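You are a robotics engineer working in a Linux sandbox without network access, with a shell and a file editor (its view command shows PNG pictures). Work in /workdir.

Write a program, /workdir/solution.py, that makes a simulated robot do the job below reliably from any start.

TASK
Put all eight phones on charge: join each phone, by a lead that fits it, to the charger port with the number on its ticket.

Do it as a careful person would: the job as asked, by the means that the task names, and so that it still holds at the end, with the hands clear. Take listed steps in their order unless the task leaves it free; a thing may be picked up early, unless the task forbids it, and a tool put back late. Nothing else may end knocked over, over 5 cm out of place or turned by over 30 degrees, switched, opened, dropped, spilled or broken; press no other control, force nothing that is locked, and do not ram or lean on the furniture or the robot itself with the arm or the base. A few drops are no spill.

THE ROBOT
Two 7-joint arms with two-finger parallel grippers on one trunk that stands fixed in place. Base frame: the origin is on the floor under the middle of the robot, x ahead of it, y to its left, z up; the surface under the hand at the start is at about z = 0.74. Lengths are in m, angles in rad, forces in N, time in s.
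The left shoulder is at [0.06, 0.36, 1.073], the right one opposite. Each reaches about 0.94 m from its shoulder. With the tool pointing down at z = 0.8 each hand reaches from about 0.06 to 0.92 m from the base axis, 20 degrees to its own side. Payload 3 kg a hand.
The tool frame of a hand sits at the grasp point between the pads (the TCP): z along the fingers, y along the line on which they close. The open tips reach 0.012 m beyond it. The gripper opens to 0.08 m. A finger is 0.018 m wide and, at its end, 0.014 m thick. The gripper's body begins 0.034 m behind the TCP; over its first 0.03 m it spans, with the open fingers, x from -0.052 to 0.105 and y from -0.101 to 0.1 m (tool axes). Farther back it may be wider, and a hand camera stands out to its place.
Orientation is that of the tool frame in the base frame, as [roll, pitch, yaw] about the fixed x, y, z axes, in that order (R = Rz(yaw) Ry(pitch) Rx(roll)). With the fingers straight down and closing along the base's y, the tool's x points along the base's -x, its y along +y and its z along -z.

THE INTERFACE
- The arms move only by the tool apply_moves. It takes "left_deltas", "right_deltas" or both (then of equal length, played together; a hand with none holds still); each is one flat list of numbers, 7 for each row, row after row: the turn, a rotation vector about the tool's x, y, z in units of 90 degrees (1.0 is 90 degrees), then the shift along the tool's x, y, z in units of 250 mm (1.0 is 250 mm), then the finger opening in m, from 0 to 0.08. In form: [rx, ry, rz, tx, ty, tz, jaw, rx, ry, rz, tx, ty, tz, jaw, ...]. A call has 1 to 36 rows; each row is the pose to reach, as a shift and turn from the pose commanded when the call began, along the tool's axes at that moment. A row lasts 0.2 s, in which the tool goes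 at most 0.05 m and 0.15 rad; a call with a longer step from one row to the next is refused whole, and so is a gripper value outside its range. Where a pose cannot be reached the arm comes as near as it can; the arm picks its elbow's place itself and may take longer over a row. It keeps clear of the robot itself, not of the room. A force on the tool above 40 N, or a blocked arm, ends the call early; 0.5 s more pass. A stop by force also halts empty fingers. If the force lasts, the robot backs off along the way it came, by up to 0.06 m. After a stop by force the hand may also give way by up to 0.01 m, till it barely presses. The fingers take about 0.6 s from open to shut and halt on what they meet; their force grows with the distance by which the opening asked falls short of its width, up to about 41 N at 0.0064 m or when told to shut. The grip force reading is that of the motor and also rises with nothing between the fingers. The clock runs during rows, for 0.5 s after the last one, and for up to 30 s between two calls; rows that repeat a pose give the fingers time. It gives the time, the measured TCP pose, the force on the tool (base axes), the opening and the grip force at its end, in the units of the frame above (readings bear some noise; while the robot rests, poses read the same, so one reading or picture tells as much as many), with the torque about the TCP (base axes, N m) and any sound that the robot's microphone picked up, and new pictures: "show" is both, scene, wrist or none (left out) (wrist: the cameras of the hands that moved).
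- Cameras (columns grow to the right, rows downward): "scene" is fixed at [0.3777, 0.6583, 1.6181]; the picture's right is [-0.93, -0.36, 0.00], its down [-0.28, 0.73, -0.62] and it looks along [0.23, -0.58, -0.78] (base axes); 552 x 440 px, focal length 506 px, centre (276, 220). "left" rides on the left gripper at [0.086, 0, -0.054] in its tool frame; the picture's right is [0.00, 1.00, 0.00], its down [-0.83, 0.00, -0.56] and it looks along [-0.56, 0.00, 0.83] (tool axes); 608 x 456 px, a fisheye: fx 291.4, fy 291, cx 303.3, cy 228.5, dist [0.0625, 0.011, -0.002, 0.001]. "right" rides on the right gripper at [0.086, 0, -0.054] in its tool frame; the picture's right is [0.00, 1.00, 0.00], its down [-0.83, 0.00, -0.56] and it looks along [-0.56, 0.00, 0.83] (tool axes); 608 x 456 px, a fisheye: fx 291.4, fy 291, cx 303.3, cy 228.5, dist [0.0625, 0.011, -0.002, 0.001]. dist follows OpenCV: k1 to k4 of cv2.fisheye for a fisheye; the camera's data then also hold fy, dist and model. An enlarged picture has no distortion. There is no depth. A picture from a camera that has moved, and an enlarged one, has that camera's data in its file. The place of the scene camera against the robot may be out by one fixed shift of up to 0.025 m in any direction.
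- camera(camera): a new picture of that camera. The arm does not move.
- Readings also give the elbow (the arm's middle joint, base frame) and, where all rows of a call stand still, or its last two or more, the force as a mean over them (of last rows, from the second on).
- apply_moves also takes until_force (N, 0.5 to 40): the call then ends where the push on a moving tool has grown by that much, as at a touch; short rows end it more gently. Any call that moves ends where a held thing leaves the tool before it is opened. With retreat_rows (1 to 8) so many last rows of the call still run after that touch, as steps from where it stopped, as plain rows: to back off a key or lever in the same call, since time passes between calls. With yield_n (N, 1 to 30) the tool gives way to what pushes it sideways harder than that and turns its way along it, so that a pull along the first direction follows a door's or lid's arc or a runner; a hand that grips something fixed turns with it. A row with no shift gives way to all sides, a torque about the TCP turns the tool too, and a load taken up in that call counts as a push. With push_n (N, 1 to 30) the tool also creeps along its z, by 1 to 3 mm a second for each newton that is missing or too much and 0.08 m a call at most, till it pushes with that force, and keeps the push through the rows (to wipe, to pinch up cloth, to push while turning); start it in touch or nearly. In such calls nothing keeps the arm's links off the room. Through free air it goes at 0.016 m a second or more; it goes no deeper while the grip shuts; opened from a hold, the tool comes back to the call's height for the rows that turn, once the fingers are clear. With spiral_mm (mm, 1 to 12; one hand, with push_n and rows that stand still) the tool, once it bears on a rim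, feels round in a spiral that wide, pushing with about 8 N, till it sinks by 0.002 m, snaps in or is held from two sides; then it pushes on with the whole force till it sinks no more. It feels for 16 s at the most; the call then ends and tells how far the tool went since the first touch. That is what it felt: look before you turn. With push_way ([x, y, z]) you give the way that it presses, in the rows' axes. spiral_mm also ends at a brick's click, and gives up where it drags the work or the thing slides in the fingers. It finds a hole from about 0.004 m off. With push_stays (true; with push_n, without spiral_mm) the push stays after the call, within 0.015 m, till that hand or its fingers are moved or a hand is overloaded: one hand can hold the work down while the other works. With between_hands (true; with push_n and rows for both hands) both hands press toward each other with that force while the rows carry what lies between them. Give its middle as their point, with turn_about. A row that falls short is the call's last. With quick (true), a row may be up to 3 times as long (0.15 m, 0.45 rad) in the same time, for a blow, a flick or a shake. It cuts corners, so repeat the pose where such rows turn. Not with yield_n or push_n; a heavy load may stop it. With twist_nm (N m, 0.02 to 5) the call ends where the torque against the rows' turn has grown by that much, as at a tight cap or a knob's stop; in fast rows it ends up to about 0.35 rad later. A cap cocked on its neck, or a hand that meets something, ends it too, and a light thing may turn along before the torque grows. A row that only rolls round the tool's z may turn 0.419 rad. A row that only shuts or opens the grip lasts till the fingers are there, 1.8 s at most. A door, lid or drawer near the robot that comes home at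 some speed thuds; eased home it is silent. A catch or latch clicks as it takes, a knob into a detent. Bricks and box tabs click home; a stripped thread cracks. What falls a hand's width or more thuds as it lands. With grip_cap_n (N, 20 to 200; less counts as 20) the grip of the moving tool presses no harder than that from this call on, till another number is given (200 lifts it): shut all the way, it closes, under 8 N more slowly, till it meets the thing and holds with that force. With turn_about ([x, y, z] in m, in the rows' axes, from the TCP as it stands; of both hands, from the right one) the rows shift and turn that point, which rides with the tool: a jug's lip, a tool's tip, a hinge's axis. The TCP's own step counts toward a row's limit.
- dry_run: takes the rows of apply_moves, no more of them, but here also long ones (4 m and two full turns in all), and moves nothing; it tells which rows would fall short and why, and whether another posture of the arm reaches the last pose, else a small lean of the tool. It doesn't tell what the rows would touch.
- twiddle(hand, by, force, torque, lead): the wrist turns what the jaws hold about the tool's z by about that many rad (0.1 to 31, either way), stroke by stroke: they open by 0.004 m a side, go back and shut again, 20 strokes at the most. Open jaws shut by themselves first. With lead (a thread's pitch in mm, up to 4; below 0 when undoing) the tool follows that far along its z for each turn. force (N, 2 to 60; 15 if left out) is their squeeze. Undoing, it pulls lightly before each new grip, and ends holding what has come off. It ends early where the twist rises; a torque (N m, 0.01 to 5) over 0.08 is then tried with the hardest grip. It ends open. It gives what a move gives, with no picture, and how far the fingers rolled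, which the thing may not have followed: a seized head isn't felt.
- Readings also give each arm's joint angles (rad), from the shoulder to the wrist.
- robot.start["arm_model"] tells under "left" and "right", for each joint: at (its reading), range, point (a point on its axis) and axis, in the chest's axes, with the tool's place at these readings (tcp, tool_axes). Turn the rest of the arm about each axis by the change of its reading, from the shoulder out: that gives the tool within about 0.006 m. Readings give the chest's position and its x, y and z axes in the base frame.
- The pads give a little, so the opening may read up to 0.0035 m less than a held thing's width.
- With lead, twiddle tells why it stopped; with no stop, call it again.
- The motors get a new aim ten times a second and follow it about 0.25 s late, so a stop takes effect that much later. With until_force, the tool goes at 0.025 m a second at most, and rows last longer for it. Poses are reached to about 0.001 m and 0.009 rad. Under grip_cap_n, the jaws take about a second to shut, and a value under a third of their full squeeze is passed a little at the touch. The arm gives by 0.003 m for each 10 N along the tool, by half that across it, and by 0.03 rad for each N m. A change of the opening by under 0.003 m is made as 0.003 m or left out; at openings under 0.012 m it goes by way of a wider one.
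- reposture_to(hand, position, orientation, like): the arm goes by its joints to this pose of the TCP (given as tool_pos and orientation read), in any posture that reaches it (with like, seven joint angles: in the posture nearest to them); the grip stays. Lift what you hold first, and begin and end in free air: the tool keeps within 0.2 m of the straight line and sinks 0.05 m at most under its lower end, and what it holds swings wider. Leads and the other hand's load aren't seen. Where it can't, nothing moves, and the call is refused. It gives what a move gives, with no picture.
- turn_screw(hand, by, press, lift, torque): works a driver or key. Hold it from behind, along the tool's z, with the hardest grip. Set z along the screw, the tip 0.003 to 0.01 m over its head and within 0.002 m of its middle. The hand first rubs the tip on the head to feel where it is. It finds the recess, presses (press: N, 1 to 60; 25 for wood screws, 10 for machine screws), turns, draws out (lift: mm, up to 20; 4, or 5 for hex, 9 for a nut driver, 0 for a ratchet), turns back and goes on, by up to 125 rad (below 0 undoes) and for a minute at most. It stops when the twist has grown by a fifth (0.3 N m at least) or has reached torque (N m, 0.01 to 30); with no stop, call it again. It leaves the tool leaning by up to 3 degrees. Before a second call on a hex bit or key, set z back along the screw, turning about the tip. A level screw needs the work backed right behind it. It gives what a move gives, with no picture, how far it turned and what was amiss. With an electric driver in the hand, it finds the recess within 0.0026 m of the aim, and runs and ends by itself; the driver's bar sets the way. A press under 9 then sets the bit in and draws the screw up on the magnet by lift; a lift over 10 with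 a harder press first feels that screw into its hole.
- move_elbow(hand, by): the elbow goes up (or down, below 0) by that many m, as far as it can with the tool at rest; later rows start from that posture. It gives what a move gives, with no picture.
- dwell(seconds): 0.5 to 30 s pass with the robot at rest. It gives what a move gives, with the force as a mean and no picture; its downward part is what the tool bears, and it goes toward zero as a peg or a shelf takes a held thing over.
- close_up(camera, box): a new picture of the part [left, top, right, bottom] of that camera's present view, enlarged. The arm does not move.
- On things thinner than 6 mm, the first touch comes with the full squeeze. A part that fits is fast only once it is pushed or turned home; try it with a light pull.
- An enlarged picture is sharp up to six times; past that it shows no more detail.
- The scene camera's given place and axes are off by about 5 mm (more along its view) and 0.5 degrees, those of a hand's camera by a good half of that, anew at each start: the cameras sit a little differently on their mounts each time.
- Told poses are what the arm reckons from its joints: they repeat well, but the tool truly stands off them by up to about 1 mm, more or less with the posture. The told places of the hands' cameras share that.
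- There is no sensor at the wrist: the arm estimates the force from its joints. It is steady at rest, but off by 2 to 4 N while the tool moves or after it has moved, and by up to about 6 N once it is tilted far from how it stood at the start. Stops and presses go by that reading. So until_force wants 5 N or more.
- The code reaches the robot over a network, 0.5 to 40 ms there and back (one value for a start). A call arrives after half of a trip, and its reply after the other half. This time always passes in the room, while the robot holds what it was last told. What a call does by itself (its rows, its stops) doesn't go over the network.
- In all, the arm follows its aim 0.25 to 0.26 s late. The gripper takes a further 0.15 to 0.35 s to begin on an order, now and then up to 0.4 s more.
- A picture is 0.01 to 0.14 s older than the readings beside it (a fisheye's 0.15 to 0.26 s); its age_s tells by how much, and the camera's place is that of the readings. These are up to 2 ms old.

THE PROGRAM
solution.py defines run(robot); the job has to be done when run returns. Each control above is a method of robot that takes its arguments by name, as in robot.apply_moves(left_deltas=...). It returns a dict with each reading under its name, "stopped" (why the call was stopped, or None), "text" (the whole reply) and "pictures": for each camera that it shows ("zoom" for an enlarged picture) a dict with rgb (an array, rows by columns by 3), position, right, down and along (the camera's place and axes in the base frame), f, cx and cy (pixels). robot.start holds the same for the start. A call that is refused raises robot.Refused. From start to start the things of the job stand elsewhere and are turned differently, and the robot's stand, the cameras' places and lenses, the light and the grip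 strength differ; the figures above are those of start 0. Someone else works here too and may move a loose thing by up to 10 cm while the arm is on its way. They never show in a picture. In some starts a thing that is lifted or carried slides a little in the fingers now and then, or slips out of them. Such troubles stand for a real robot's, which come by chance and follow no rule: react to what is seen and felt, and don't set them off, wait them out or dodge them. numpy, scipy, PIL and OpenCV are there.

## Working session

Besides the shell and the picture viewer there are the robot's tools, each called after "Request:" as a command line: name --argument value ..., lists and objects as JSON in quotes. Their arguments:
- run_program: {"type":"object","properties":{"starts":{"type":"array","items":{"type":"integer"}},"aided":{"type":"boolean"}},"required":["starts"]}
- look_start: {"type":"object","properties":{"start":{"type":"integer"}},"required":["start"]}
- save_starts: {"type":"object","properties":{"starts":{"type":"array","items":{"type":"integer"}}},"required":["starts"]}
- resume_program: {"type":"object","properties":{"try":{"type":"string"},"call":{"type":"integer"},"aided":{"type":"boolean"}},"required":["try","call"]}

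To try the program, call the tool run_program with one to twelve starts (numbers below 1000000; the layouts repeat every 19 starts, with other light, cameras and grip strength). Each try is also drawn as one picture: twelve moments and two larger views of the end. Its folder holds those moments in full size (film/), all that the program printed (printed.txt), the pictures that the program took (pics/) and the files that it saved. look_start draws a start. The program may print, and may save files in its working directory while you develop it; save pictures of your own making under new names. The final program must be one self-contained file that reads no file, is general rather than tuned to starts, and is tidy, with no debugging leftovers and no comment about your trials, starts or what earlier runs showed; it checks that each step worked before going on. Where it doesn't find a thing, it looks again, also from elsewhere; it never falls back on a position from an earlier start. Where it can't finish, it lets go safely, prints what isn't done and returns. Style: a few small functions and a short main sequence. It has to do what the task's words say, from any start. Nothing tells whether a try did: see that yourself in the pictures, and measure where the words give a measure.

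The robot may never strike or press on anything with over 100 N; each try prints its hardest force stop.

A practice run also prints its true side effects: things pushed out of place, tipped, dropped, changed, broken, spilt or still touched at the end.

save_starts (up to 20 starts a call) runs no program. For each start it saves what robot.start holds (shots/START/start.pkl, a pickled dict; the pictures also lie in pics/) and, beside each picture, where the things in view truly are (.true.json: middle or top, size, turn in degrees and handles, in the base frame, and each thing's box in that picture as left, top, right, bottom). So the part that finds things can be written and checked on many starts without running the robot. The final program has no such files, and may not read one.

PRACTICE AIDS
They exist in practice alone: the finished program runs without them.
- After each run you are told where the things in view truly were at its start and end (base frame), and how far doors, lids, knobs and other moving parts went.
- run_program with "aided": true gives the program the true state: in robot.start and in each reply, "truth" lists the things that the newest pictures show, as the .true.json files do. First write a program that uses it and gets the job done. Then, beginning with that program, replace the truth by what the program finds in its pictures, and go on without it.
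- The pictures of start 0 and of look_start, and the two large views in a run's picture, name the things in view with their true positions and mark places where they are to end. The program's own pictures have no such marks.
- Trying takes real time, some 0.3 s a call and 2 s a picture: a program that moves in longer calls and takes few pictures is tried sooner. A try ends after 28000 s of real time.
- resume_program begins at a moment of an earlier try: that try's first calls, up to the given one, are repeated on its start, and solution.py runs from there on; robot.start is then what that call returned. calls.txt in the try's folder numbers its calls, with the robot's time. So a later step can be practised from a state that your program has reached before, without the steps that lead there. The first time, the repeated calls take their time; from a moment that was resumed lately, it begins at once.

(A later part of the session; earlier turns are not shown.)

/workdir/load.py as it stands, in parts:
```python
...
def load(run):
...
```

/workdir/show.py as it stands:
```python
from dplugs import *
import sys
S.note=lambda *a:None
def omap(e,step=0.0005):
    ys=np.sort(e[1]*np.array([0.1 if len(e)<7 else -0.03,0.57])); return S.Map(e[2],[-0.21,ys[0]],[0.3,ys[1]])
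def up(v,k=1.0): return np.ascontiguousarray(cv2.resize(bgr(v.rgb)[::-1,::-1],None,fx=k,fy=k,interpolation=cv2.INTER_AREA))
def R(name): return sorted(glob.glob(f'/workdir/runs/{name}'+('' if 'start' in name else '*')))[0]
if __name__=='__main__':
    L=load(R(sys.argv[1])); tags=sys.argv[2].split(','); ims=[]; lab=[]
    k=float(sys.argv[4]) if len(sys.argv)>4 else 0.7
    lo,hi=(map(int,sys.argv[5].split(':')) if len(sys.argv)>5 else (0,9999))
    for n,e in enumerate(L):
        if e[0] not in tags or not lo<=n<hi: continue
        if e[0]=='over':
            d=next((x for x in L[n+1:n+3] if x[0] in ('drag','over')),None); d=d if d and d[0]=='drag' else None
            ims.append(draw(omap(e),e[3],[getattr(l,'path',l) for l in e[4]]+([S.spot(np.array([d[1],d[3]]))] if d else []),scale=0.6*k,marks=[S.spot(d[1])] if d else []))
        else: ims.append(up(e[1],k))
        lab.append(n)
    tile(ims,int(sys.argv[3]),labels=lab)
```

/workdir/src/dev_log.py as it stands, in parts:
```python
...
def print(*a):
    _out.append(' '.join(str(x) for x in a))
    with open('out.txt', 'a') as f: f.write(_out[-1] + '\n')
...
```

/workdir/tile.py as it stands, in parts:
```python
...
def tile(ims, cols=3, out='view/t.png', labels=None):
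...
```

```bash
cd /workdir; python lg.py 082 | cut -c1-230
```

```text
##### 082_start41

#5 t61 AC,AC,AC,Ar GRIP(0.20,0.44,-0.36) A s0.53 w15.1 h0.16+0.41 #8 L0.0 y-1.7 s2.9 IN20
#11 t112 AC,AC,AC,A*r GRIP(0.13,0.40,1.81) r r0.77 s0.37 w11.6 #13 L-2.8 y-1.1 s5.4 NO24:8.2 NO33:8.3 #15 L-2.2 y-1.1 SWEEP s5.6 IN21
#19 t181 AC,AC,AC GRIP(0.09,0.36,-0.22) A w15.1 h0.12+0.4 #22 L-0.4 y-1.7 s2.3 IN30
#25 t231 AC,AC,A*C GRIP(0.08,0.37,2.15) C sk-0.3 r0.08 w11.3 #27 L-0.6 y-0.7 s5.4 IN31
#30 t280 AC,AC GRIP(0.13,0.30,-0.38) A w15.1 h0.12+0.4 #33 L0.0 y-1.6 s2.9 IN10
#36 t328 AC,A*C GRIP(0.09,0.40,1.44) C w11.1 #38 L-0.6 y-1.2 s4.3 IN11
#41 t371 AC PULL(0.18,0.24,-0.18) c2 0.07,0.25>-0.02,0.34 cw1.9
#44 t398 AC GRIP(0.08,0.29,-0.63) A w15.1 h0.12+0.39 #47 L0.2 y-1.5 s2.1 IN40
#50 t444 A*C GRIP(0.09,0.39,1.73) C w11.1 #52 L0.2 y-1.1 s4.5 IN41
   seats 2p:.51/.72/.0 3p:.77/.82/-.5 1p:.86/.91/-.5 4p:.82/.84/-.5
##### 082_start45

#5 t64 AC,AC,AC,Ar GRIP(0.15,0.37,-0.24) A w15.0 SHAKE h0.12+0.39 #9 L0.0 y-1.7 s3.2 IN30
#12 t118 AC,AC,A*C,Ar GRIP(0.07,0.37,1.88) C low2.5 w11.0 #14 L-0.2 y-0.2 s9.1 IN31 GL0.33
   seats 3p:.78/.84/-1.0
#21 t179 AC,AC,Ar GRIP(0.21,0.42,0.37) A r-0.08 s0.49 w15.0 h0.12+0.4 #24 L0.0 y-1.3 s3.9 IN20 GL0.28
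   seats 3p:.79/.87/-1.0
#32 t240 AC,AC,A*r GRIP(0.11,0.35,2.24) r sk-0.4 r0.47 s0.39 w8.4 #34 L-2.6 y-0.3 s10.5 NO24:16.2 #36 L-2.0 y-0.1 #37 L-2.4 y0.0 SWEEP s7.2 IN21 GL0.39
#41 t304 AC,AC GRIP(0.26,0.35,0.11) A low-1.4 w15.0 SHAKE h0.12+0.4 #45 L-1.8 y-1.4 s4.4 IN10 GL0.45
#48 t355 AC,A*C GRIP(0.10,0.39,0.99) C w11.0 #50 L-0.4 y-0.7 s5.9 IN11 GL0.34
   seats 2p:.61/.73/.0 3p:.75/.85/-1.0 1p:.84/.93/-1.0
#63 t412 AC GRIP(0.19,0.29,-0.51) A sk-0.2 w15.0 h0.12+0.39 #66 L-0.8 y-1.3 s3.9 IN40 GL0.35
#69 t458 A*C GRIP(0.08,0.38,1.7) C w11.0 #71 L-1.0 y-0.4 s5.5 IN41
   seats 2p:.55/.72/.0 3p:.79/.84/-1.0 1p:.85/.94/-1.0 4p:.81/.77/-.5
##### 082_start46

#5 t62 AC,AC,AC,Ar GRIP(0.20,0.43,-0.44) A s0.51 w15.2 h0.18+0.41 #8 L0.0 y-0.2 s4.2 IN20
#11 t115 AC,AC,AC,A*r GRIP(0.15,0.39,2.01) r sk-0.1 p-0.07 s0.37 w8.7 #13 L-2.2 y0.2 s7.2 IN21
#16 t166 AC,AC,AC GRIP(0.10,0.37,-0.41) A w15.2 h0.12+0.41 #19 L-0.6 y0.2 s5.1 IN30
#22 t217 AC,AC,A*C GRIP(0.08,0.40,1.85) C w11.0 #24 L-0.6 y0.7 s4.2 IN31
#27 t267 AC,AC GRIP(0.19,0.31,-0.14) A w15.2 h0.12+0.4 #30 L-0.8 y0.0 s2.9 IN10
#33 t314 AC,A*C | take back pw15.2 | !! 336.2 left [0.1838 0.1128 0.144 ] None ['heard: pop'] put
   seats 2p:.50/.74/.0 3p:.86/.91/.0
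#42 t365 AC,AC GRIP(0.17,0.32,-0.63) A r-0.08 low-1.8 w15.2 SHAKE h0.14+0.35 #46 L-0.6 y0.0 s4.5 IN10
#49 t418 AC,A*C GRIP(0.15,0.27,0.8) C sk-3.0 p-0.09 w11.0 put
#52 t453 A*C,A!C GRIP(0.08,0.38,1.6) C w11.0 #54 L0.0 y0.3 s6.3 IN11
#57 t502 AC GRIP(-0.04,0.34,1.04) A r-0.52 w16.7 h0.12+0.39 H hw7.6 rw15.2 #62 L-2.4 y0.2 s4.1 NO24:7. IN40 GL0.10
   tickets [0.69 0.88 0.02 0.77] [(1, 0.93, ([-0.003,  0.008,  0.004, -0.076, -0.027,  0.003]))] | PUT BACK 1 [-0.0026  0.0082  0.0039 -0.0757 -0.0265  0.0028] True pw11.0 | lined False [-2.3 12.3  5.3] | lined False [-19.9   0.1 
   seats 2p:.51/.74/.0 3p:.77/.72/.0 1p:.86/.92/.0
#79 t615 A*- START | fetch back [True, False] pw15.2 | !! 633.9 left [0.1829 0.015  0.1438] None ['heard: pop'] h0.12+0.39 #82 L-1.8 y0.0 s2.8 IN40
   seats 2p:.50/.75/.0 3p:.69/.75/.0 1p:.84/.87/.0
#95 t678 A*- START | fetch back [True, False] pw15.2 | !! 692.6 left [0.1833 0.0162 0.1444] None ['heard: pop'] h0.12+0.39 #98 L-2.4 y-0.1 s2.1 NO24:4.1 NO33:7.6 #100 L-4.8 y0.2 H hw7.6 rw15.2 #103 L-2.0 y0.2 s6.2 IN40
   seats 2p:.50/.72/-1.5 3p:.72/.72/.0 1p:.82/.86/.0
#116 t784 A*- START | fetch back [True, False] pw15.2 | !! 798.3 left [0.1831 0.016  0.1445] None ['heard: pop'] h0.12+0.39 #119 L-0.6 y0.2 s2.6 IN40
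   seats 2p:.51/.77/.0 3p:.69/.75/-.5 1p:.78/.86/.0
#132 t843 A*- START | fetch back [True, False] pw15.2 | !! 856.9 left [0.1831 0.0164 0.1448] None ['heard: pop'] h0.12+0.39 #135 L-0.6 y0.1 s2. IN40
   seats 2p:.51/.73/.0 3A:.59 3p:.68/.73/.0 1p:.80/.84/.0
#148 t901 A*- START | fetch back [True, False] pw15.2 | !! 915.4 left [0.1834 0.0155 0.1435] None ['heard: pop'] h0.12+0.39 #151 L-0.8 y-0.1 s2.1 IN40
   seats 2p:.52/.75/.0 3p:.69/.74/.0 1p:.76/.82/-.5
#164 t960 A*- START | fetch back [True, False] pw15.2 | !! 974.7 left [0.1832 0.0157 0.1444] None ['heard: pop'] h0.12+0.39 #167 L-0.8 y0.2 s2.6 IN40
   seats 2p:.52/.73/.0 3A:.59 3p:.70/.70/.0 1p:.77/.83/-.5
#180 t1019 A*- START | fetch back [True, False] pw15.2 | !! 1034.3 left [0.1832 0.0161 0.1439] None ['heard: pop'] h0.12+0.39 #183 L-1.0 y0.2 s2.3 IN40
   seats 2p:.50/.74/.0 3A:.57 3p:.67/.72/.0 1p:.74/.82/.5
#196 t1079 A*- START | fetch back [True, False] pw15.2 | !! 1094.3 left [0.1835 0.016  0.1444] None ['heard: pop'] h0.12+0.39 #199 L-1.6 y-0.0 s3.2 IN40
   seats 2p:.51/.76/.0 3p:.70/.77/-.5 1p:.74/.81/-.5
##### 082_start47

#6 t61 AC,AC,AC,Ar GRIP(0.24,0.37,-0.61) A w15.1 h0.12+0.4 #9 L-1.6 y0.7 s4.5 IN30
#12 t111 AC,AC,A*C,Ar GRIP(0.10,0.36,1.94) C sk-0.1 r0.51 w12.5 H hw6.2 rw11.3 #16 L0.0 y1.2 s2.9 IN31
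#19 t191 AC,AC,Ar GRIP(0.19,0.45,-0.48) A s0.50 w15.1 h0.12+0.4 #22 L0.0 y0.7 s4.8 IN20
#25 t238 AC,AC,A*r GRIP(0.10,0.39,1.85) r r0.96 s0.35 w12.0 #27 L-1.0 y0.8 s5.5 IN21
#30 t284 AC,AC GRIP(0.08,0.29,-0.41) A dn2.5 w14.9 h0.12+0.4 #33 L-1.2 y0.7 s5.1 IN10
#36 t331 AC,A*C GRIP(0.07,0.35,2.27) C sk-0.4 r0.50 w12.5 H hw6.2 rw11.3 #40 L0.2 y0.4 s2.5 IN11
#43 t409 AC PULL(0.24,0.24,-0.15) c2 0.08,0.26>0.08,0.42 cw1.9
#46 t439 AC GRIP(0.18,0.30,-0.87) A w15.1 h0.12+0.39 #49 L-1.0 y0.9 s3.9 IN40
#52 t486 A*C GRIP(0.08,0.38,1.66) C low-1.5 w11.3 #54 L-2.0 y0.6 s4.4 IN41
   seats 2p:.44/.71/-1.0 3p:.77/.87/-.5 1p:.85/.93/-.5 4p:.81/.77/-.5
##### 082_start50

#5 t61 AC,AC,AC,Ar GRIP(0.07,0.41,-0.53) A s0.53 w15.2 h0.15+0.41 #8 L0.0 y0.5 s5. IN20
#11 t112 AC,AC,AC,A*r PULL(0.10,0.38,2.08) c7 0.16,0.28>0.00,0.24 cw1.8
#14 t146 AC,AC,AC,A*r PULL(0.06,0.34,0.88) c4 -0.00,0.26>-0.06,0.20 cw1.8
#17 t178 AC,AC,AC,A*r GRIP(-0.02,0.28,0.94) r r1.51 p-0.09 low1.8 s0.29 w8.8 #19 L-1.0 y0.6 s4.8 IN21
#22 t226 AC,AC,AC GRIP(0.05,0.32,-0.51) A dn2.6 w15.0 h0.12+0.4 #25 L-1.2 y0.5 s4. IN30
#28 t276 AC,AC,A*C GRIP(0.09,0.40,1.83) C w11.1 #30 L-1.4 y-0.0 s4.6 IN31
#33 t327 AC,AC GRIP(0.19,0.32,0.28) A w15.1 h0.12+0.4 #36 L-0.8 y0.5 s3.1 IN10
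#39 t374 AC,A*C GRIP(0.07,0.41,1.98) C sk-0.1 w11.2 #41 L-1.0 y-1.6 s1.1 NO24:1.3 #43 L-0.2 y2.2 SWEEP s2.4 IN11
#47 t440 AC PULL(0.18,0.26,-0.12) c2 0.07,0.27>0.00,0.36 cw2.0
#50 t467 AC GRIP(0.10,0.30,-0.68) A w15.1 h0.12+0.39 #53 L-1.2 y0.4 s3.3 IN40
#56 t513 A*C GRIP(0.08,0.38,1.72) C w11.1 #58 L-2.0 y0.3 s0.3 IN41
   seats 2A:.43 2p:.49/.76/.0 3p:.62/.71/-.5 1p:.75/.75/-.5 4p:.82/.72/-.5 | PRESS 2 0 | the fingers found no room beside a plug
   seats 2p:.52/.76/.0 3A:.56 3p:.60/.82/.0 1p:.74/.73/-.5 4p:.80/.80/-.5
##### 082_start51

#5 t63 AC,AC,AC,Ar PULL(0.23,0.28,-0.18) c2 0.12,0.30>0.04,0.36 cw1.7
#8 t93 AC,AC,AC PULL(0.15,0.32,-0.61) c3 -0.03,0.31>-0.08,0.36 cw2.0
#11 t121 AC,AC,AC,Ar PULL(0.12,0.33,-0.33) c16 0.03,0.36>-0.02,0.30 cw3.1 | no grip on the cable alone
#14 t147 AC,AC,AC,Ar GRIP(0.12,0.33,-0.34) A p-0.08 dn6. | a finger came down on something
#17 t175 AC,AC,AC,Ar GRIP(0.25,0.36,-0.15) A low1.5 w15.3 SHAKE h0.18+0.37 #21 L-2.4 y-0.3 s1.5 NO24:4.9 NO33:10.9 #23 L-3.0 y-0.4 s3.9 NO24:4.1 NO33:9.9 #25 L-0.4 y-0.9 s12.3 NO24:12.4 NO33:14.7 H hw3.7 | the other hand did not g
#29 t290 AC,AC,A!C,A- GRIP(0.18,0.36,1.2) A sk0.1 r0.54 p-0.10 low-5.8 s0.41 | the plug is no longer where it was seen
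#32 t315 AC,AC,A!C,A- GRIP(0.06,0.40,-2.12) A r-0.07 p0.08 low3.0 w15.3 h0.16+0.38 #35 L-0.4 y-0.5 s-0.9 NO24:2.9 NO33:7.2 #37 L-1.4 y-0.5 s4.4 IN30
#40 t377 AC,A!C,A*-,A- START | fetch back [True, False] pw15.3 | !! 392.4 left [0.1822 0.0486 0.1433] None ['heard: pop'] h0.16+0.38 #43 L-0.2 y-0.2 s2.3 IN30
   seats
#47 t435 AC,A!C,A*-,A- START | fetch back [True, False] pw15.3 | !! 451.1 left [0.1826 0.0479 0.1426] None ['heard: pop'] h0.16+0.38 #50 L-0.4 y-0.1 s2.5 IN30
   seats
#54 t494 AC,A!C,A*-,A- START | fetch back [True, False] pw15.3 | !! 510.9 left [0.1822 0.0483 0.1432] None ['heard: pop'] h0.16+0.38 #57 L0.0 y-0.2 s2.4 IN30
   seats
#61 t553 AC,A!C,A*-,A- START | fetch back [True, False] pw15.3 | !! 566.8 left [0.1828 0.0481 0.1427] None ['heard: pop'] h0.16+0.38 #64 L-0.6 y-0.4 s1.7 IN30
   seats
#68 t609 AC,A!C,A*-,A- START | fetch back [True, False] pw15.3 | !! 622.5 left [0.1822 0.0473 0.1439] None ['heard: pop'] h0.16+0.38 #71 L-0.6 y-0.1 s2.3 IN30
   seats
#75 t664 AC,A!C,A*-,A- START | fetch back [True, False] pw15.3 | !! 678.2 left [0.1822 0.0483 0.1433] None ['heard: pop'] h0.16+0.38 #78 L-1.0 y-0.1 s2.3 IN30
   seats
#82 t720 AC,A!C,A*-,A- START | fetch back [True, False] pw15.3 | !! 734.0 left [0.1822 0.0476 0.1426] None ['heard: pop'] h0.16+0.38 #85 L-0.2 y-0.6 s1. IN30
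   seats
#89 t776 AC,A!C,A*-,A- START | fetch back [True, False] pw15.3 | !! 789.9 left [0.1825 0.0479 0.1433] None ['heard: pop'] h0.16+0.38 #92 L-0.2 y-0.4 s1.1 IN30
   seats
#96 t832 AC,A!C,A*-,A- START | fetch back [True, False] pw15.3 | !! 845.7 left [0.1824 0.0479 0.1429] None ['heard: pop'] h0.16+0.38 #99 L-0.4 y-0.4 s2.5 IN30
   seats
#103 t888 AC,A!C,A*-,A- START | fetch back [True, False] pw15.3 | !! 901.6 left [0.1825 0.0478 0.1429] None ['heard: pop'] h0.16+0.38 #106 L0.4 y-0.2 s2.4 NO24:4.3 NO33:10. #108 L-2.6 y-0.3 s5.1 NO24:5.2 NO33:9.8 #110 L0.6 y-0.4 s
   seats
#114 t1004 AC,AC,A!C,Ar PULL(0.06,0.39,0.78) c12 -0.00,0.33>-0.08,0.24 cw2.0
```

```bash
cd /workdir; cat dv.py; cat dhang.py; python - <<'E'
from show import *
for r in ('082_start46','082_start51'):
    L=load('/workdir/runs/'+r)
    print(r,[(n,e[0]) for n,e in enumerate(L) if e[0] in('over','hang','rackview')][:46])
E
python dv.py 0.5 2 082_start46:49,52,57,79
```

```text
from show import *
# dv.py run:idx,idx ... -> tiles
ims=[];lab=[]
k=float(sys.argv[1]); cols=int(sys.argv[2])
for a in sys.argv[3:]:
    r,ix=a.split(':'); L=load(R(r))
    for n in map(int,ix.split(',')):
        e=L[n]
        if e[0]=='over':
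            d=next((x for x in L[n+1:n+3] if x[0] in ('drag','over')),None); d=d if d and d[0]=='drag' else None
            ims.append(draw(omap(e),e[3],[getattr(l,'path',l) for l in e[4]]+([S.spot(np.array([d[1],d[3]]))] if d else []),scale=0.6*k,marks=[S.spot(d[1])] if d else []))
        else: ims.append(up(e[1],k))
        lab.append(f'{r[-2:]}:{n}')
tile(ims,cols,labels=lab)
from show import *
ims=[];lab=[]
for a in sys.argv[1:]:
  for r in sorted(glob.glob('/workdir/runs/'+a+'*')):
    try: L=load(r)
    except Exception: continue
    for n,e in enumerate(L):
        if e[0]=='hang':
            im=up(e[1],1); h,w=im.shape[:2]
            ims.append(cv2.resize(im[h//8:h*7//8,w//8:w*7//8],(150,150),interpolation=cv2.INTER_AREA)); lab.append('%s:%d'%(r[-2:],n))
tile(ims,12,labels=lab); print(len(ims))
082_start46 [(5, 'over'), (7, 'hang'), (11, 'over'), (16, 'over'), (18, 'hang'), (22, 'over'), (27, 'over'), (29, 'hang'), (33, 'over'), (42, 'over'), (44, 'hang'), (45, 'hang'), (49, 'over'), (52, 'over'), (57, 'over'), (59, 'hang'), (79, 'over'), (81, 'hang'), (95, 'over'), (97, 'hang'), (116, 'over'), (118, 'hang'), (132, 'over'), (134, 'hang'), (148, 'over'), (150, 'hang'), (164, 'over'), (166, 'hang'), (180, 'over'), (182, 'hang'), (196, 'over'), (198, 'hang'), (212, 'rackview')]
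082_start51 [(5, 'over'), (8, 'over'), (11, 'over'), (14, 'over'), (17, 'over'), (19, 'hang'), (20, 'hang'), (29, 'over'), (32, 'over'), (34, 'hang'), (40, 'over'), (42, 'hang'), (47, 'over'), (49, 'hang'), (54, 'over'), (56, 'hang'), (61, 'over'), (63, 'hang'), (68, 'over'), (70, 'hang'), (75, 'over'), (77, 'hang'), (82, 'over'), (84, 'hang'), (89, 'over'), (91, 'hang'), (96, 'over'), (98, 'hang'), (103, 'over'), (105, 'hang'), (114, 'over'), (117, 'rackview')]
```

View /workdir/view/t.png

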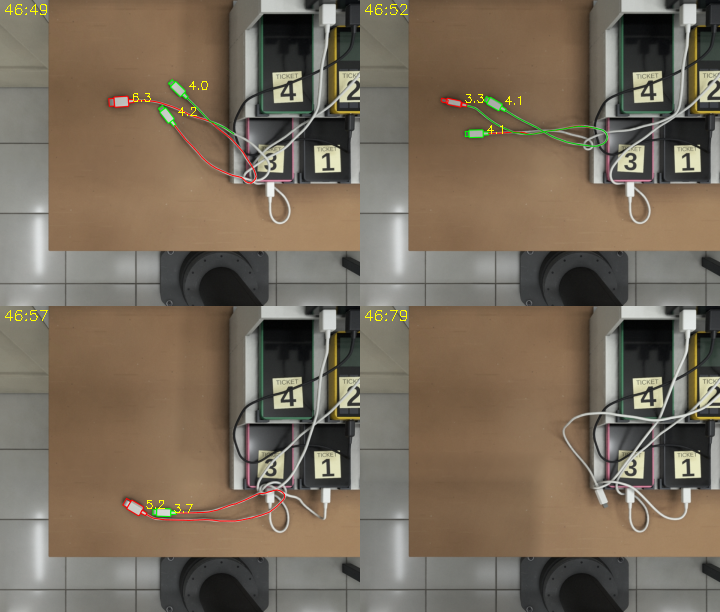

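```bash
cd /workdir; python dv.py 0.5 4 082_start46:59,81,97,95,116,212,33,42
```

```text
(no output)
```

View /workdir/view/t.png

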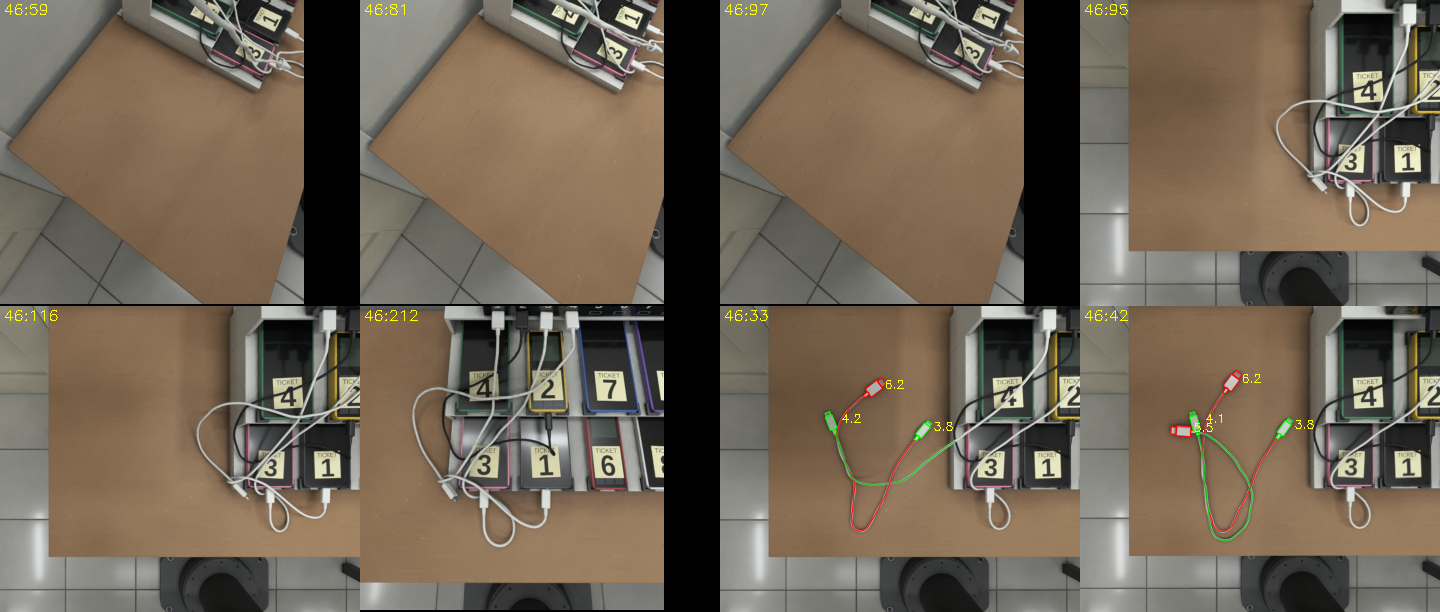

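```bash
cd /workdir; python - <<'E'
from show import *
L=load(R('082_start46')); ims=[];lab=[]
def crop(e,x0,x1,y0,y1,k=1.0):
    m=omap(e); a=np.int32((np.array([[x0,y0],[x1,y1]])-m.low)/m.step)
    return cv2.resize(np.uint8(m.rgb[a[0,0]:a[1,0],a[0,1]:a[1,1]][::-1,::-1]),None,fx=k,fy=k,interpolation=cv2.INTER_CUBIC)
for n in (27,33,42): ims.append(crop(L[n],-0.11,0.22,0.16,0.46,0.62)); lab.append('46:%d'%n)
ims.append(up(L[44][1],0.6)); lab.append('46:44')
L=load(R('082_start51'))
for n in (5,17,29,32,40,47): ims.append(crop(L[n],-0.11,0.29,0.1,0.5,0.5)); lab.append('51:%d'%n)
for n in (20,42): ims.append(up(L[n][1],0.6)); lab.append('51:%d'%n)
tile(ims,4,labels=lab)
E
sed -n 1,200p src/d_leads.py
```

```text
# ---------------------------------------------------------------- leads on the table

LEAD_LENGTH, STRIDE = 0.434, 0.005
# Plugs and path run from end 0 (the charger's) to end 1; a plug out of sight is None.
Lead = namedtuple('Lead', 'plugs path shade burden', defaults=[0])
Front = namedtuple('Front', 'places headings costs parents')


class Tracer:
    """Follows the cables of one shade through a map."""
    BENDS = np.array([0, 0.06, -0.06, 0.14, -0.14, 0.25, -0.25, 0.4, -0.4, 0.6, -0.6, 0.85, -0.85])

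    def __init__(self, scene, shade):
        self.scene = scene
        sigma = 0.0012 / scene.step
        bright = np.log(scene.light) * (1 if shade == WHITE else -1)
        self.layers = [ndimage.gaussian_filter(bright, sigma, order) * sigma ** sum(order)
                       for order in ((1, 0), (0, 1), (2, 0), (1, 1), (0, 2))]
        self.layers.append(np.where(on_table(scene.grid), ramp(scene.odds[shade], -0.8, 0.4), 0.85))

    def likeness(self, places, headings):
        """From 0 to 1: how much a cable seems to run through these places along these headings."""
        x, y, xx, xy, yy, shade = (self.scene.at(layer, places) for layer in self.layers)
        u, v = -np.sin(headings), np.cos(headings)
        across, along = xx * u * u + 2 * xy * u * v + yy * v * v, xx * v * v - 2 * xy * u * v + yy * u * u
        ridge = ramp(-across - 0.7 * abs(x * u + y * v) - 0.5 * abs(along), 0, 0.15) ** 0.5
        return np.maximum(ridge, 0.4 * (shade > 0.9)) * shade

    def follow(self, plug):
        """The likeliest courses of the cable that leaves a plug, stride by stride, the cheapest first."""
        fronts = [Front(plug.tail[None, :2], np.array([plug.heading + np.pi]), np.zeros(1), [0])]
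        while len(fronts) * STRIDE < 0.8 * LEAD_LENGTH:
            last = fronts[-1]
            parents = np.repeat(np.arange(len(last.costs)), len(self.BENDS))
            headings = (last.headings[:, None] + self.BENDS).ravel()
            strides = STRIDE * np.c_[np.cos(headings), np.sin(headings)]
            places = last.places[parents] + strides
            seen = (self.likeness(places, headings) + self.likeness(places - strides / 2, headings)) / 2
            costs = (last.costs[:, None] + 2.5 * self.BENDS ** 2).ravel() + 1 - seen
            order = np.argsort(costs)[:4000]
            cells = np.round(np.c_[places[order] / 0.0015, headings[order] / 0.2]) @ [1e6, 1e3, 1]
            keep = order[np.sort(np.unique(cells, return_index=True)[1])[:500]]
            fronts.append(Front(places[keep], headings[keep], costs[keep], parents[keep]))
        return fronts


def course(fronts, count, index):
    path = []
    for front in fronts[count::-1]:
        path.append(front.places[index])
        index = front.parents[index]
    return np.array(path[::-1])


def join(first, second):
    """The cost and path of the best whole cable made of a course from each end; a stretch may be out of sight."""
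    whole, best = round(LEAD_LENGTH / STRIDE), (99, 0, 0, 0, 0)
    for i, missing in product(range(10, len(first), 2), (-2, -1, 0, 1, 2, 3, 6, 12, 20, 30)):
        j = whole - i - missing
        if not 0 < j < len(second):
            continue
        a, b = (Front(*(part[:40] for part in front)) for front in (first[i], second[j]))
        gap = (b.places[None] - a.places[:, None]) @ [1, 1j] * np.exp(-1j * a.headings)[:, None]
        if missing > 3:
            fault = missing + 3 + ramp(abs(gap) - missing * STRIDE, -0.005, 0.1) * 200
        else:
            fault = ((gap.imag / 0.002) ** 2 + (gap.real / 0.004) ** 2 + 2.5 * wrap(b.headings - a.headings[:, None] - np.pi) ** 2
                     + np.log1p(((gap.real - missing * STRIDE) / 0.005) ** 2) * 2)
        total = a.costs[:, None] + b.costs + fault
        best = min(best, (total.min(), i, j, *np.unravel_index(total.argmin(), total.shape)))
    cost, i, j, m, n = best
    return cost, np.vstack([course(first, i, m), course(second, j, n)[::-1]])


def leave_table(fronts):
    """The cost and path of the best course that runs on to the rack or over an edge."""
    totals = [front.costs + 99 * on_table(front.places, -0.01) - 0.05 * count for count, front in enumerate(fronts)]
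    count = int(np.argmin([total.min() for total in totals]))
    return min(totals[count].min(), 20), course(fronts, count, totals[count].argmin())


def runs_to(path, port):
    """Whether a cable that goes out of sight at the end of this path may run on over the rack to a port."""
    x, y = path[-1]
    return x > -0.02 and abs(y) < 0.2 and np.linalg.norm([x, y, 0] - port) < LEAD_LENGTH - len(path) * STRIDE + 0.07


def pair_cost(a, b, former):
    """Two plugs more likely belong together if they lie side by side, or if they did at the last look."""
    def same(old, new):
        return old and np.linalg.norm(old.pos - new.pos) < 0.01
    return (min(np.linalg.norm(a.pos - b.pos) / 0.05 + abs(wrap(a.heading - b.heading)), 4)
            - 8 * any(same(lead.plugs[0], a) and same(lead.plugs[1], b) for lead in former))


def lead_offers(scene, shade, sights, former):
    """Each way to make a lead of one or two of the plugs seen, as (cost, the sights that it uses, lead)."""
    tracer = Tracer(scene, shade)
    index = {plug: i for i, sight in enumerate(sights) for plug in sight if plug.kind.shade == shade}
    fronts = {plug: tracer.follow(plug) for plug in index}
    loose = {plug: leave_table(fronts[plug]) for plug in index}
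    offers = [(20 + cost * (not plug.phone) - 8 * plug.score, {index[plug]}, Lead((None, plug), path[::-1], shade) if plug.end
               else Lead((plug, None), path, shade)) for plug, (cost, path) in loose.items()]
    for a, b in product(index, index):
        if a.end < b.end and index[a] != index[b] and not (a.phone and b.phone):
            if a.phone or b.phone:      # a cable can't be followed over the rack
                anchor, (cost, path) = (a, loose[b]) if a.phone else (b, loose[a])
                cost, path = cost + (22 if runs_to(path, anchor.phone.ports[anchor.end]) else 99), path[::2 * anchor.end - 1]
            else:
                cost, path = join(fronts[a], fronts[b])
            offers.append((cost + pair_cost(a, b, former) - 8 * (a.score + b.score), {index[a], index[b]}, Lead((a, b), path, shade)))
    return offers


def cheapest(offers, free, most):
    """The cost and leads of the cheapest set of at most so many offers that uses no sight twice."""
    if not free or not most:
        return 0, []
    choices = [cheapest(offers, free - {min(free)}, most)]
    for cost, used, lead in offers:
        if min(free) in used and used <= free and cost < 0:
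            rest, leads = cheapest(offers, free - used, most - 1)
            choices.append((cost + rest, [lead] + leads))
    return min(choices, key=lambda choice: choice[0])


def spine(lead, step=0.0005):
    """Closely spaced points along a lead, through the bodies of its plugs."""
    first, last = ([(plug.pos + 0.009 * plug.axes[:, 0])[:2]] if plug and not plug.phone else [] for plug in lead.plugs)
    path = np.vstack([*first, lead.path, *last])
    reach = np.r_[0, np.cumsum(np.linalg.norm(np.diff(path, axis=0), axis=1))]
    return np.column_stack([np.interp(np.arange(0, max(reach[-1], 3 * step), step), reach, part) for part in path.T])


def burdens(scene, leads):
    """How much each lead would bring up with it; a lead that lies over it is caught most readily by its middle.

    At a crossing the lower cable's sheen is broken."""
    spines, breaks = [spine(lead) for lead in leads], []
    for lead, points in zip(leads, spines):
        ahead = np.gradient(ndimage.gaussian_filter1d(points, 4, axis=0, mode='nearest'), axis=0)
        aside = ahead[:, ::-1] * [1, -1] / (np.linalg.norm(ahead, axis=1, keepdims=True) + 1e-9)
        sheen = np.log([scene.at(scene.light, points + aside * by) for by in span(0.0005, 0.0005)])
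        sheen = sheen.max(0) if lead.shade == WHITE else -sheen.min(0)
        breaks.append(ndimage.grey_closing(sheen, 60) - sheen)
    under = np.zeros(len(leads))
    for i, j in combinations(range(len(leads)), 2):
        gaps, nearest = cKDTree(spines[j]).query(spines[i])
        for (zone,) in ndimage.find_objects(ndimage.label(gaps < 0.004)[0]):
            if gaps[zone].min() < 0.001:
                middle, half = zone.start + gaps[zone].argmin(), (zone.stop - zone.start) // 2 + 4
                mine, other = (breaks[k][max(at - half, 0):at + half + 1].max() for k, at in ((i, middle), (j, nearest[middle])))
                share = ramp(np.log((mine + 0.01) / (other + 0.01)), -0.5, 0.5)
                for lower, upper, at, odds in ((i, j, nearest[middle], share), (j, i, middle, 1 - share)):
                    under[lower] += odds * (0.6 + 1.4 * ramp(min(at, len(spines[upper]) - at) * 0.0005, 0.14, 0.21))
    return under


def find_leads(scene, sights, former, shades):
    """Pair the plugs up by their cables, into at most one lead for each of these shades."""
    leads = []
    scene.offers = []  # dev
    for shade in sorted(set(shades)):
        offers = lead_offers(scene, shade, sights, former)
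        scene.offers.append(offers)  # dev
        leads += cheapest(offers, {i for _, used, _ in offers for i in used}, shades.count(shade))[1]
    return [lead._replace(burden=burden) for lead, burden in zip(leads, burdens(scene, leads))]
```

View /workdir/view/t.png

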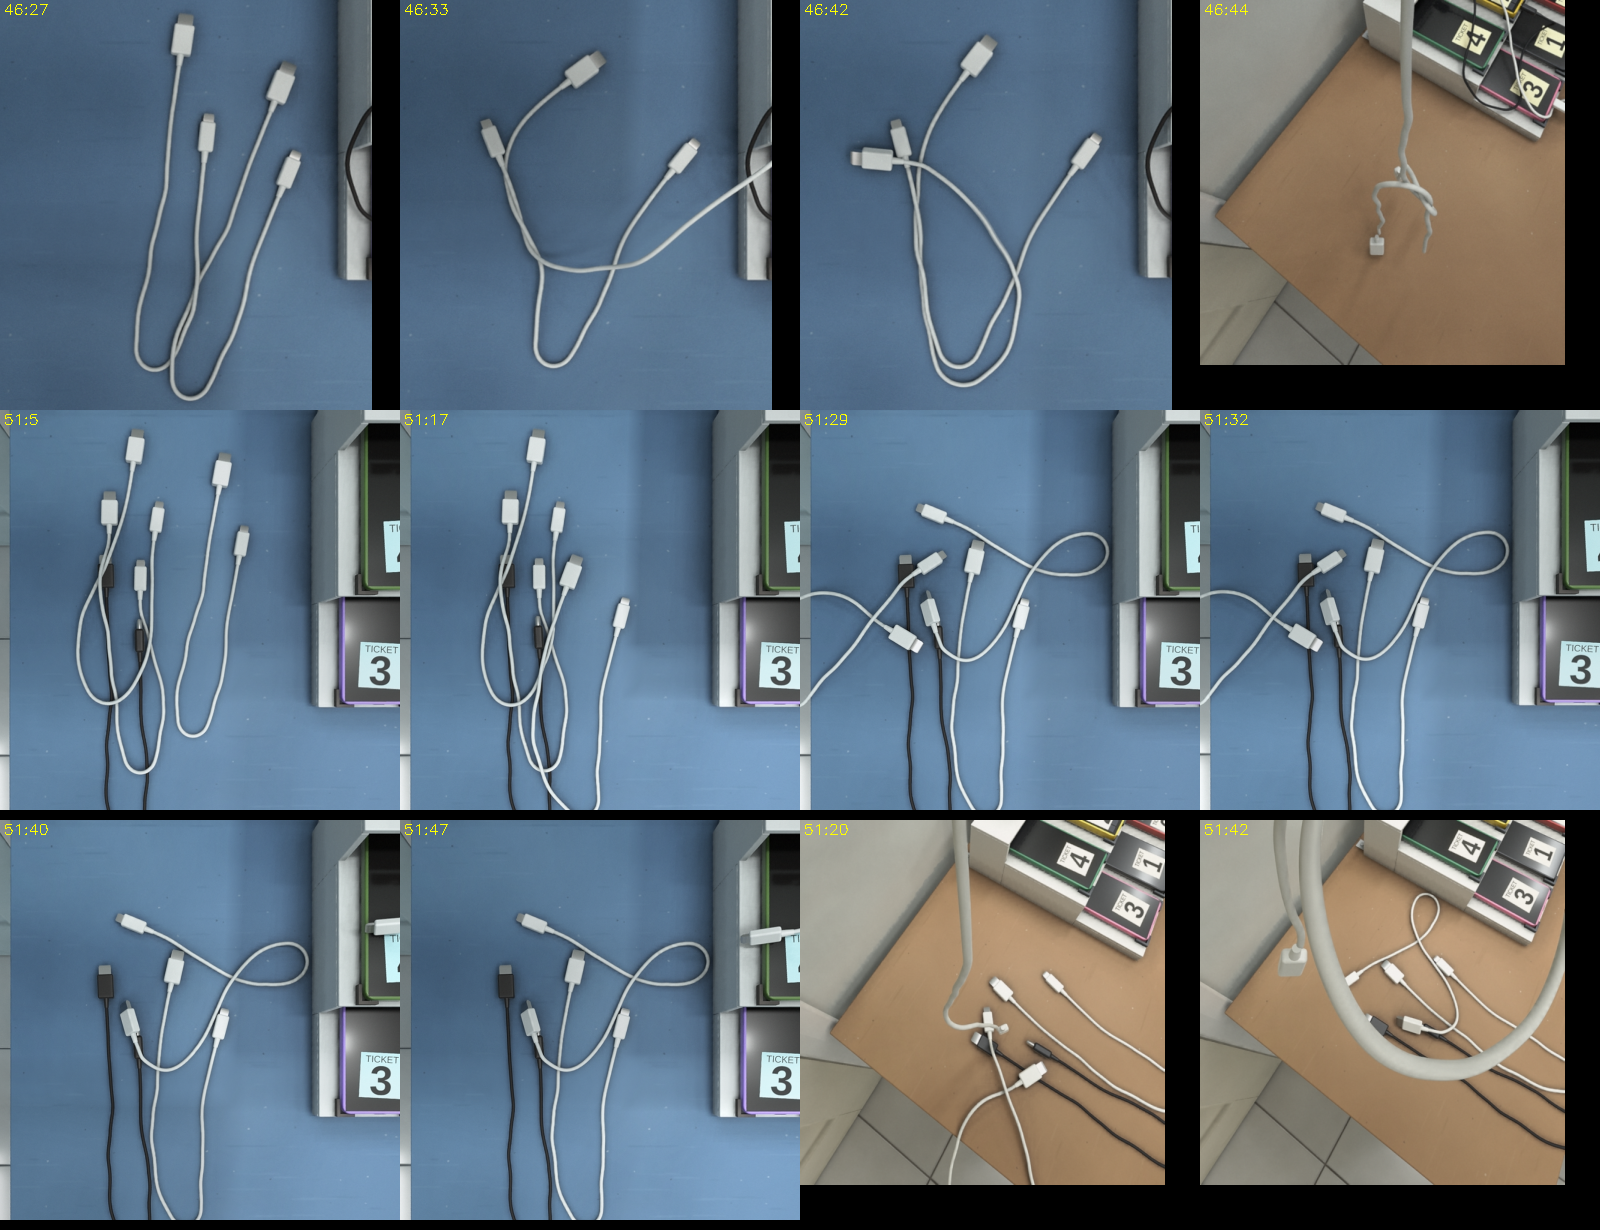

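```bash
cd /workdir; ls runs/082_start51/film; python - <<'E'
from show import *
L=load(R('082_start51')); ims=[];lab=[]
for n in (34,49,56): ims.append(up(L[n][1],0.5)); lab.append('51:%d'%n)
for n in (39,46,117): ims.append(up(L[n][1],0.5)); lab.append('51:%d %s'%(n,L[n][0]))
fs=sorted(glob.glob('runs/082_start51/film/*.png'))
for f in fs[4:10]:
    im=cv2.imread(f); ims.append(cv2.resize(im,None,fx=0.55,fy=0.55,interpolation=cv2.INTER_AREA)); lab.append(f[-12:])
tile(ims,6,labels=lab)
E
```

```text
00_0s.png
01_36s.png
02_60s.png
03_108s.png
04_168s.png
05_248s.png
06_325s.png
07_453s.png
08_623s.png
09_811s.png
10_904s.png
11_1040s.png
```

View /workdir/view/t.png

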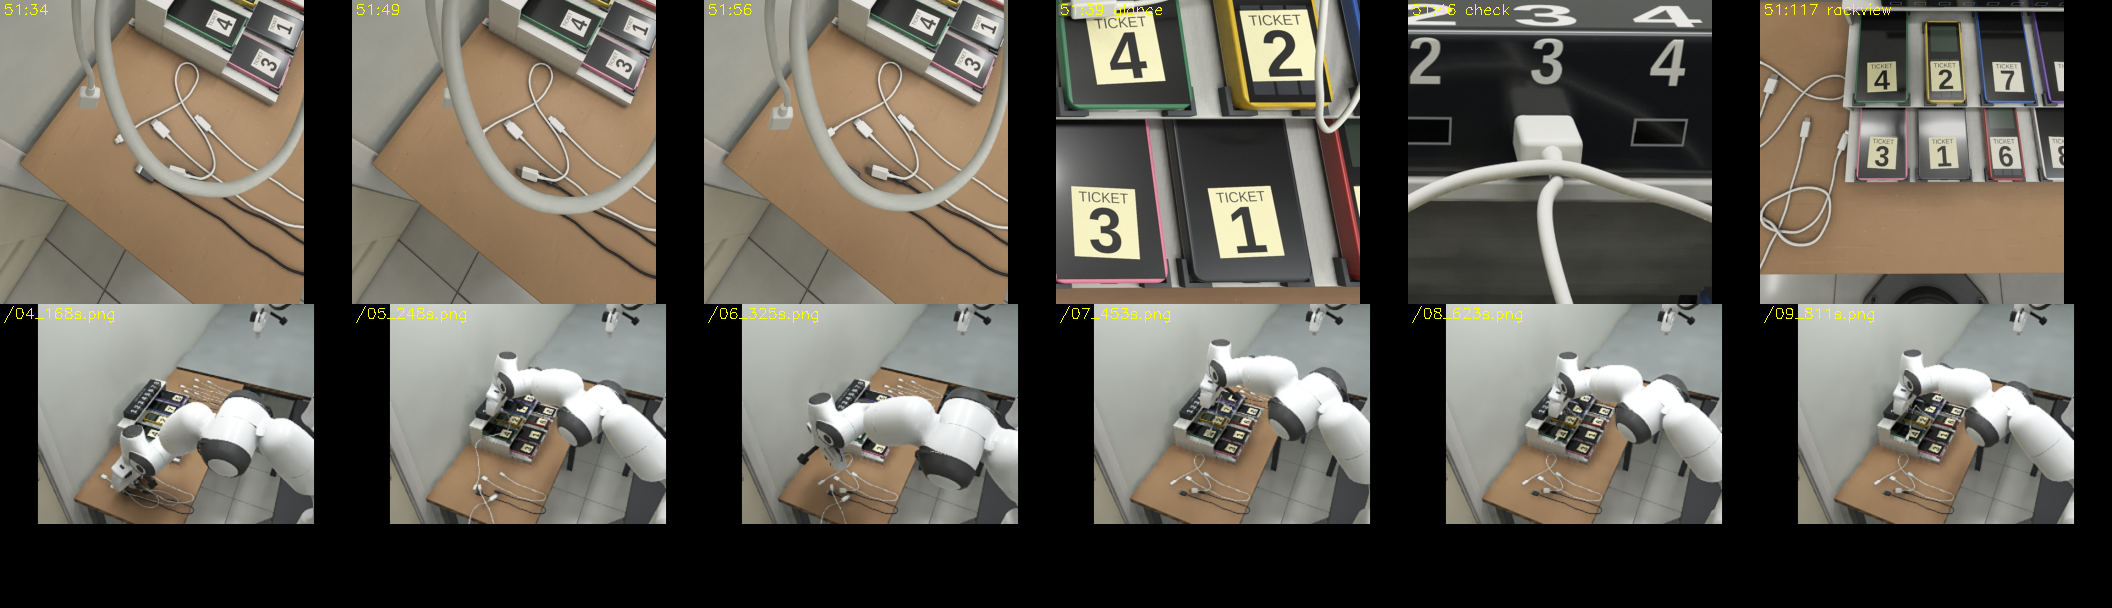

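```bash
cd /workdir; for r in 044 053 068; do python lg.py $r | grep -E "#####|take back|START|SHAKE" | cut -c1-120 | awk '/#####/{printf "\n%s:", $2; next} /take back/{printf " TB(%s %s)", $1,$3; next} /START/{printf " ST(%s %s)", $1,$3; next} {printf " sh"}'; done; echo; for r in 053 068 082; do cat runs/${r}_*/out.txt | grep -c '^hang'; done; python dhang.py 068
```

```text
044_start35: ST(#111 Ar)
044_start36:
044_start37:
044_start38: ST(#26 AC,A*-,Ar) ST(#40 AC,-C,A*-,Ar) ST(#194 AC,Ar)
044_start39: ST(#108 AC,A!C!,A*-,Ar) ST(#120 AC,A!C,A*-,Ar) ST(#128 AC,A*C,A!C!,Ar) ST(#136 AC,A*C,A!C!,Ar) ST(#144 AC,A!C!,A*-,Ar) ST(#152 AC,A!C!,A*-,Ar) ST(#160 AC,A!C!,A*-,Ar) ST(#172 AC,A!C!,A*-,Ar)
044_start40:
053_start41:
053_start42: ST(#21 AC,AC,AC) sh ST(#33 AC,A*C) sh TB(#106 A*C,Ar) sh ST(#136 A*-)
053_start43: ST(#50 A*C!)
053_start44: sh
053_start51: sh ST(#88 A*r) sh
053_start58: sh TB(#69 AC,AC,A*C,Ar) sh
068_start45: sh sh
068_start46: ST(#112 A*-)
068_start47: sh
068_start48:
068_start49:
068_start50: ST(#87 A*-) ST(#102 A*-,A*-) ST(#118 A*-,A*-) ST(#138 A*C,A*C) ST(#175 A*C,A*C!)
53
51
41
54
```

View /workdir/view/t.png

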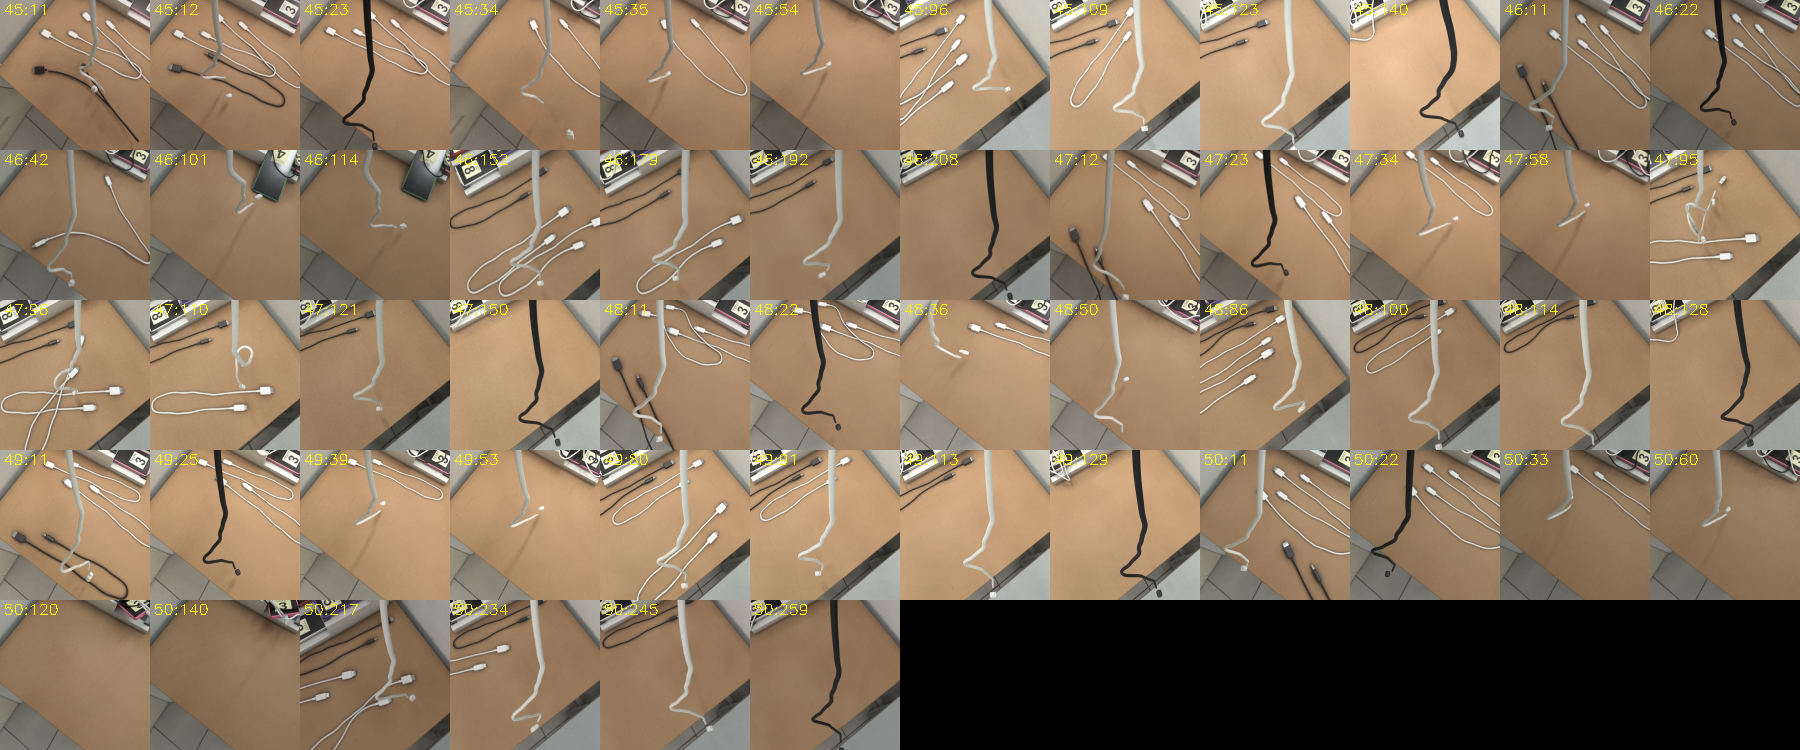

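```bash
cd /workdir; grep -A4 -E "^#(27|33|42|49) leads" runs/082_start46/out.txt | grep -E "leads|choices" | cut -c1-150; grep -A5 -E "^#(5|8|11|14|17) leads" runs/082_start51/out.txt | grep -E "leads|choices" | cut -c1-120 | tr '\n' ';'; python - <<'E'
from show import *
L=load(R('082_start46')); ims=[];lab=[]
def crop(e,x0,x1,y0,y1,k=1.0):
    m=omap(e); a=np.int32((np.array([[x0,y0],[x1,y1]])-m.low)/m.step)
    return cv2.resize(np.uint8(m.rgb[a[0,0]:a[1,0],a[0,1]:a[1,1]][::-1,::-1,::-1]),None,fx=k,fy=k,interpolation=cv2.INTER_CUBIC)
ims.append(crop(L[27],-0.11,0.03,0.26,0.38,1.8)); lab.append('46:27')
ims.append(up(L[29][1],0.8)); lab.append('46:29')
ims.append(crop(L[33],-0.02,0.14,0.3,0.42,1.6)); lab.append('46:33')
ims.append(up(L[45][1],0.8)); lab.append('46:45')
tile(ims,4,labels=lab)
E
```

```text
#27 leads 267 [('AC', -2), ('AC', -1)] 4
choices 0.0 0.0 0.0
choices 0.6 1.5 3.3
#33 leads 314 [('AC', 10), ('A*C', 28)] 3
choices 1.0 0.0 3.1
#42 leads 365 [('AC', 8), ('AC', 7)] 4
choices 1.9 0.0 5.8
choices 1.1 1.5 10.7
#49 leads 418 [('AC', 15), ('A*C', 27)] 3
choices 0.6 0.0 1.8
#5 leads 63 [('AC', 7), ('AC', 5), ('AC', 5), ('Ar', 17)] 8;choices 2.5 0.7 8.1;choices 0.0 1.5 1.5;choices 0.6 0.0 1.8;choices 6.3 0.6 19.4;#8 leads 93 [('AC', 1), ('AC', 5), ('AC', -1)] 7;choices 3.3 0.8 10.7;choices 0.0 1.5 1.5;choices 2.4 0.0 7.2;#11 leads 121 [('AC', 0), ('AC', 5), ('AC', -2), ('Ar', 18)] 8;choices 5.0 0.9 16.0;choices 0.0 1.5 1.5;choices 1.2 0.0 3.6;choices 8.8 0.6 26.9;#14 leads 147 [('AC', 1), ('AC', -3), ('AC', -2), ('Ar', 11)] 8;choices 5.1 1.0 16.2;choices 0.0 1.5 3.0;choices 1.2 0.0 3.6;choices 9.0 0.1 27.0;#17 leads 175 [('AC', 0), ('AC', -3), ('AC', -2), ('Ar', 10)] 8;choices 5.0 1.0 16.1;choices 0.0 1.5 4.5;choices 1.2 0.0 3.6;choices 8.9 0.1 26.8;
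```

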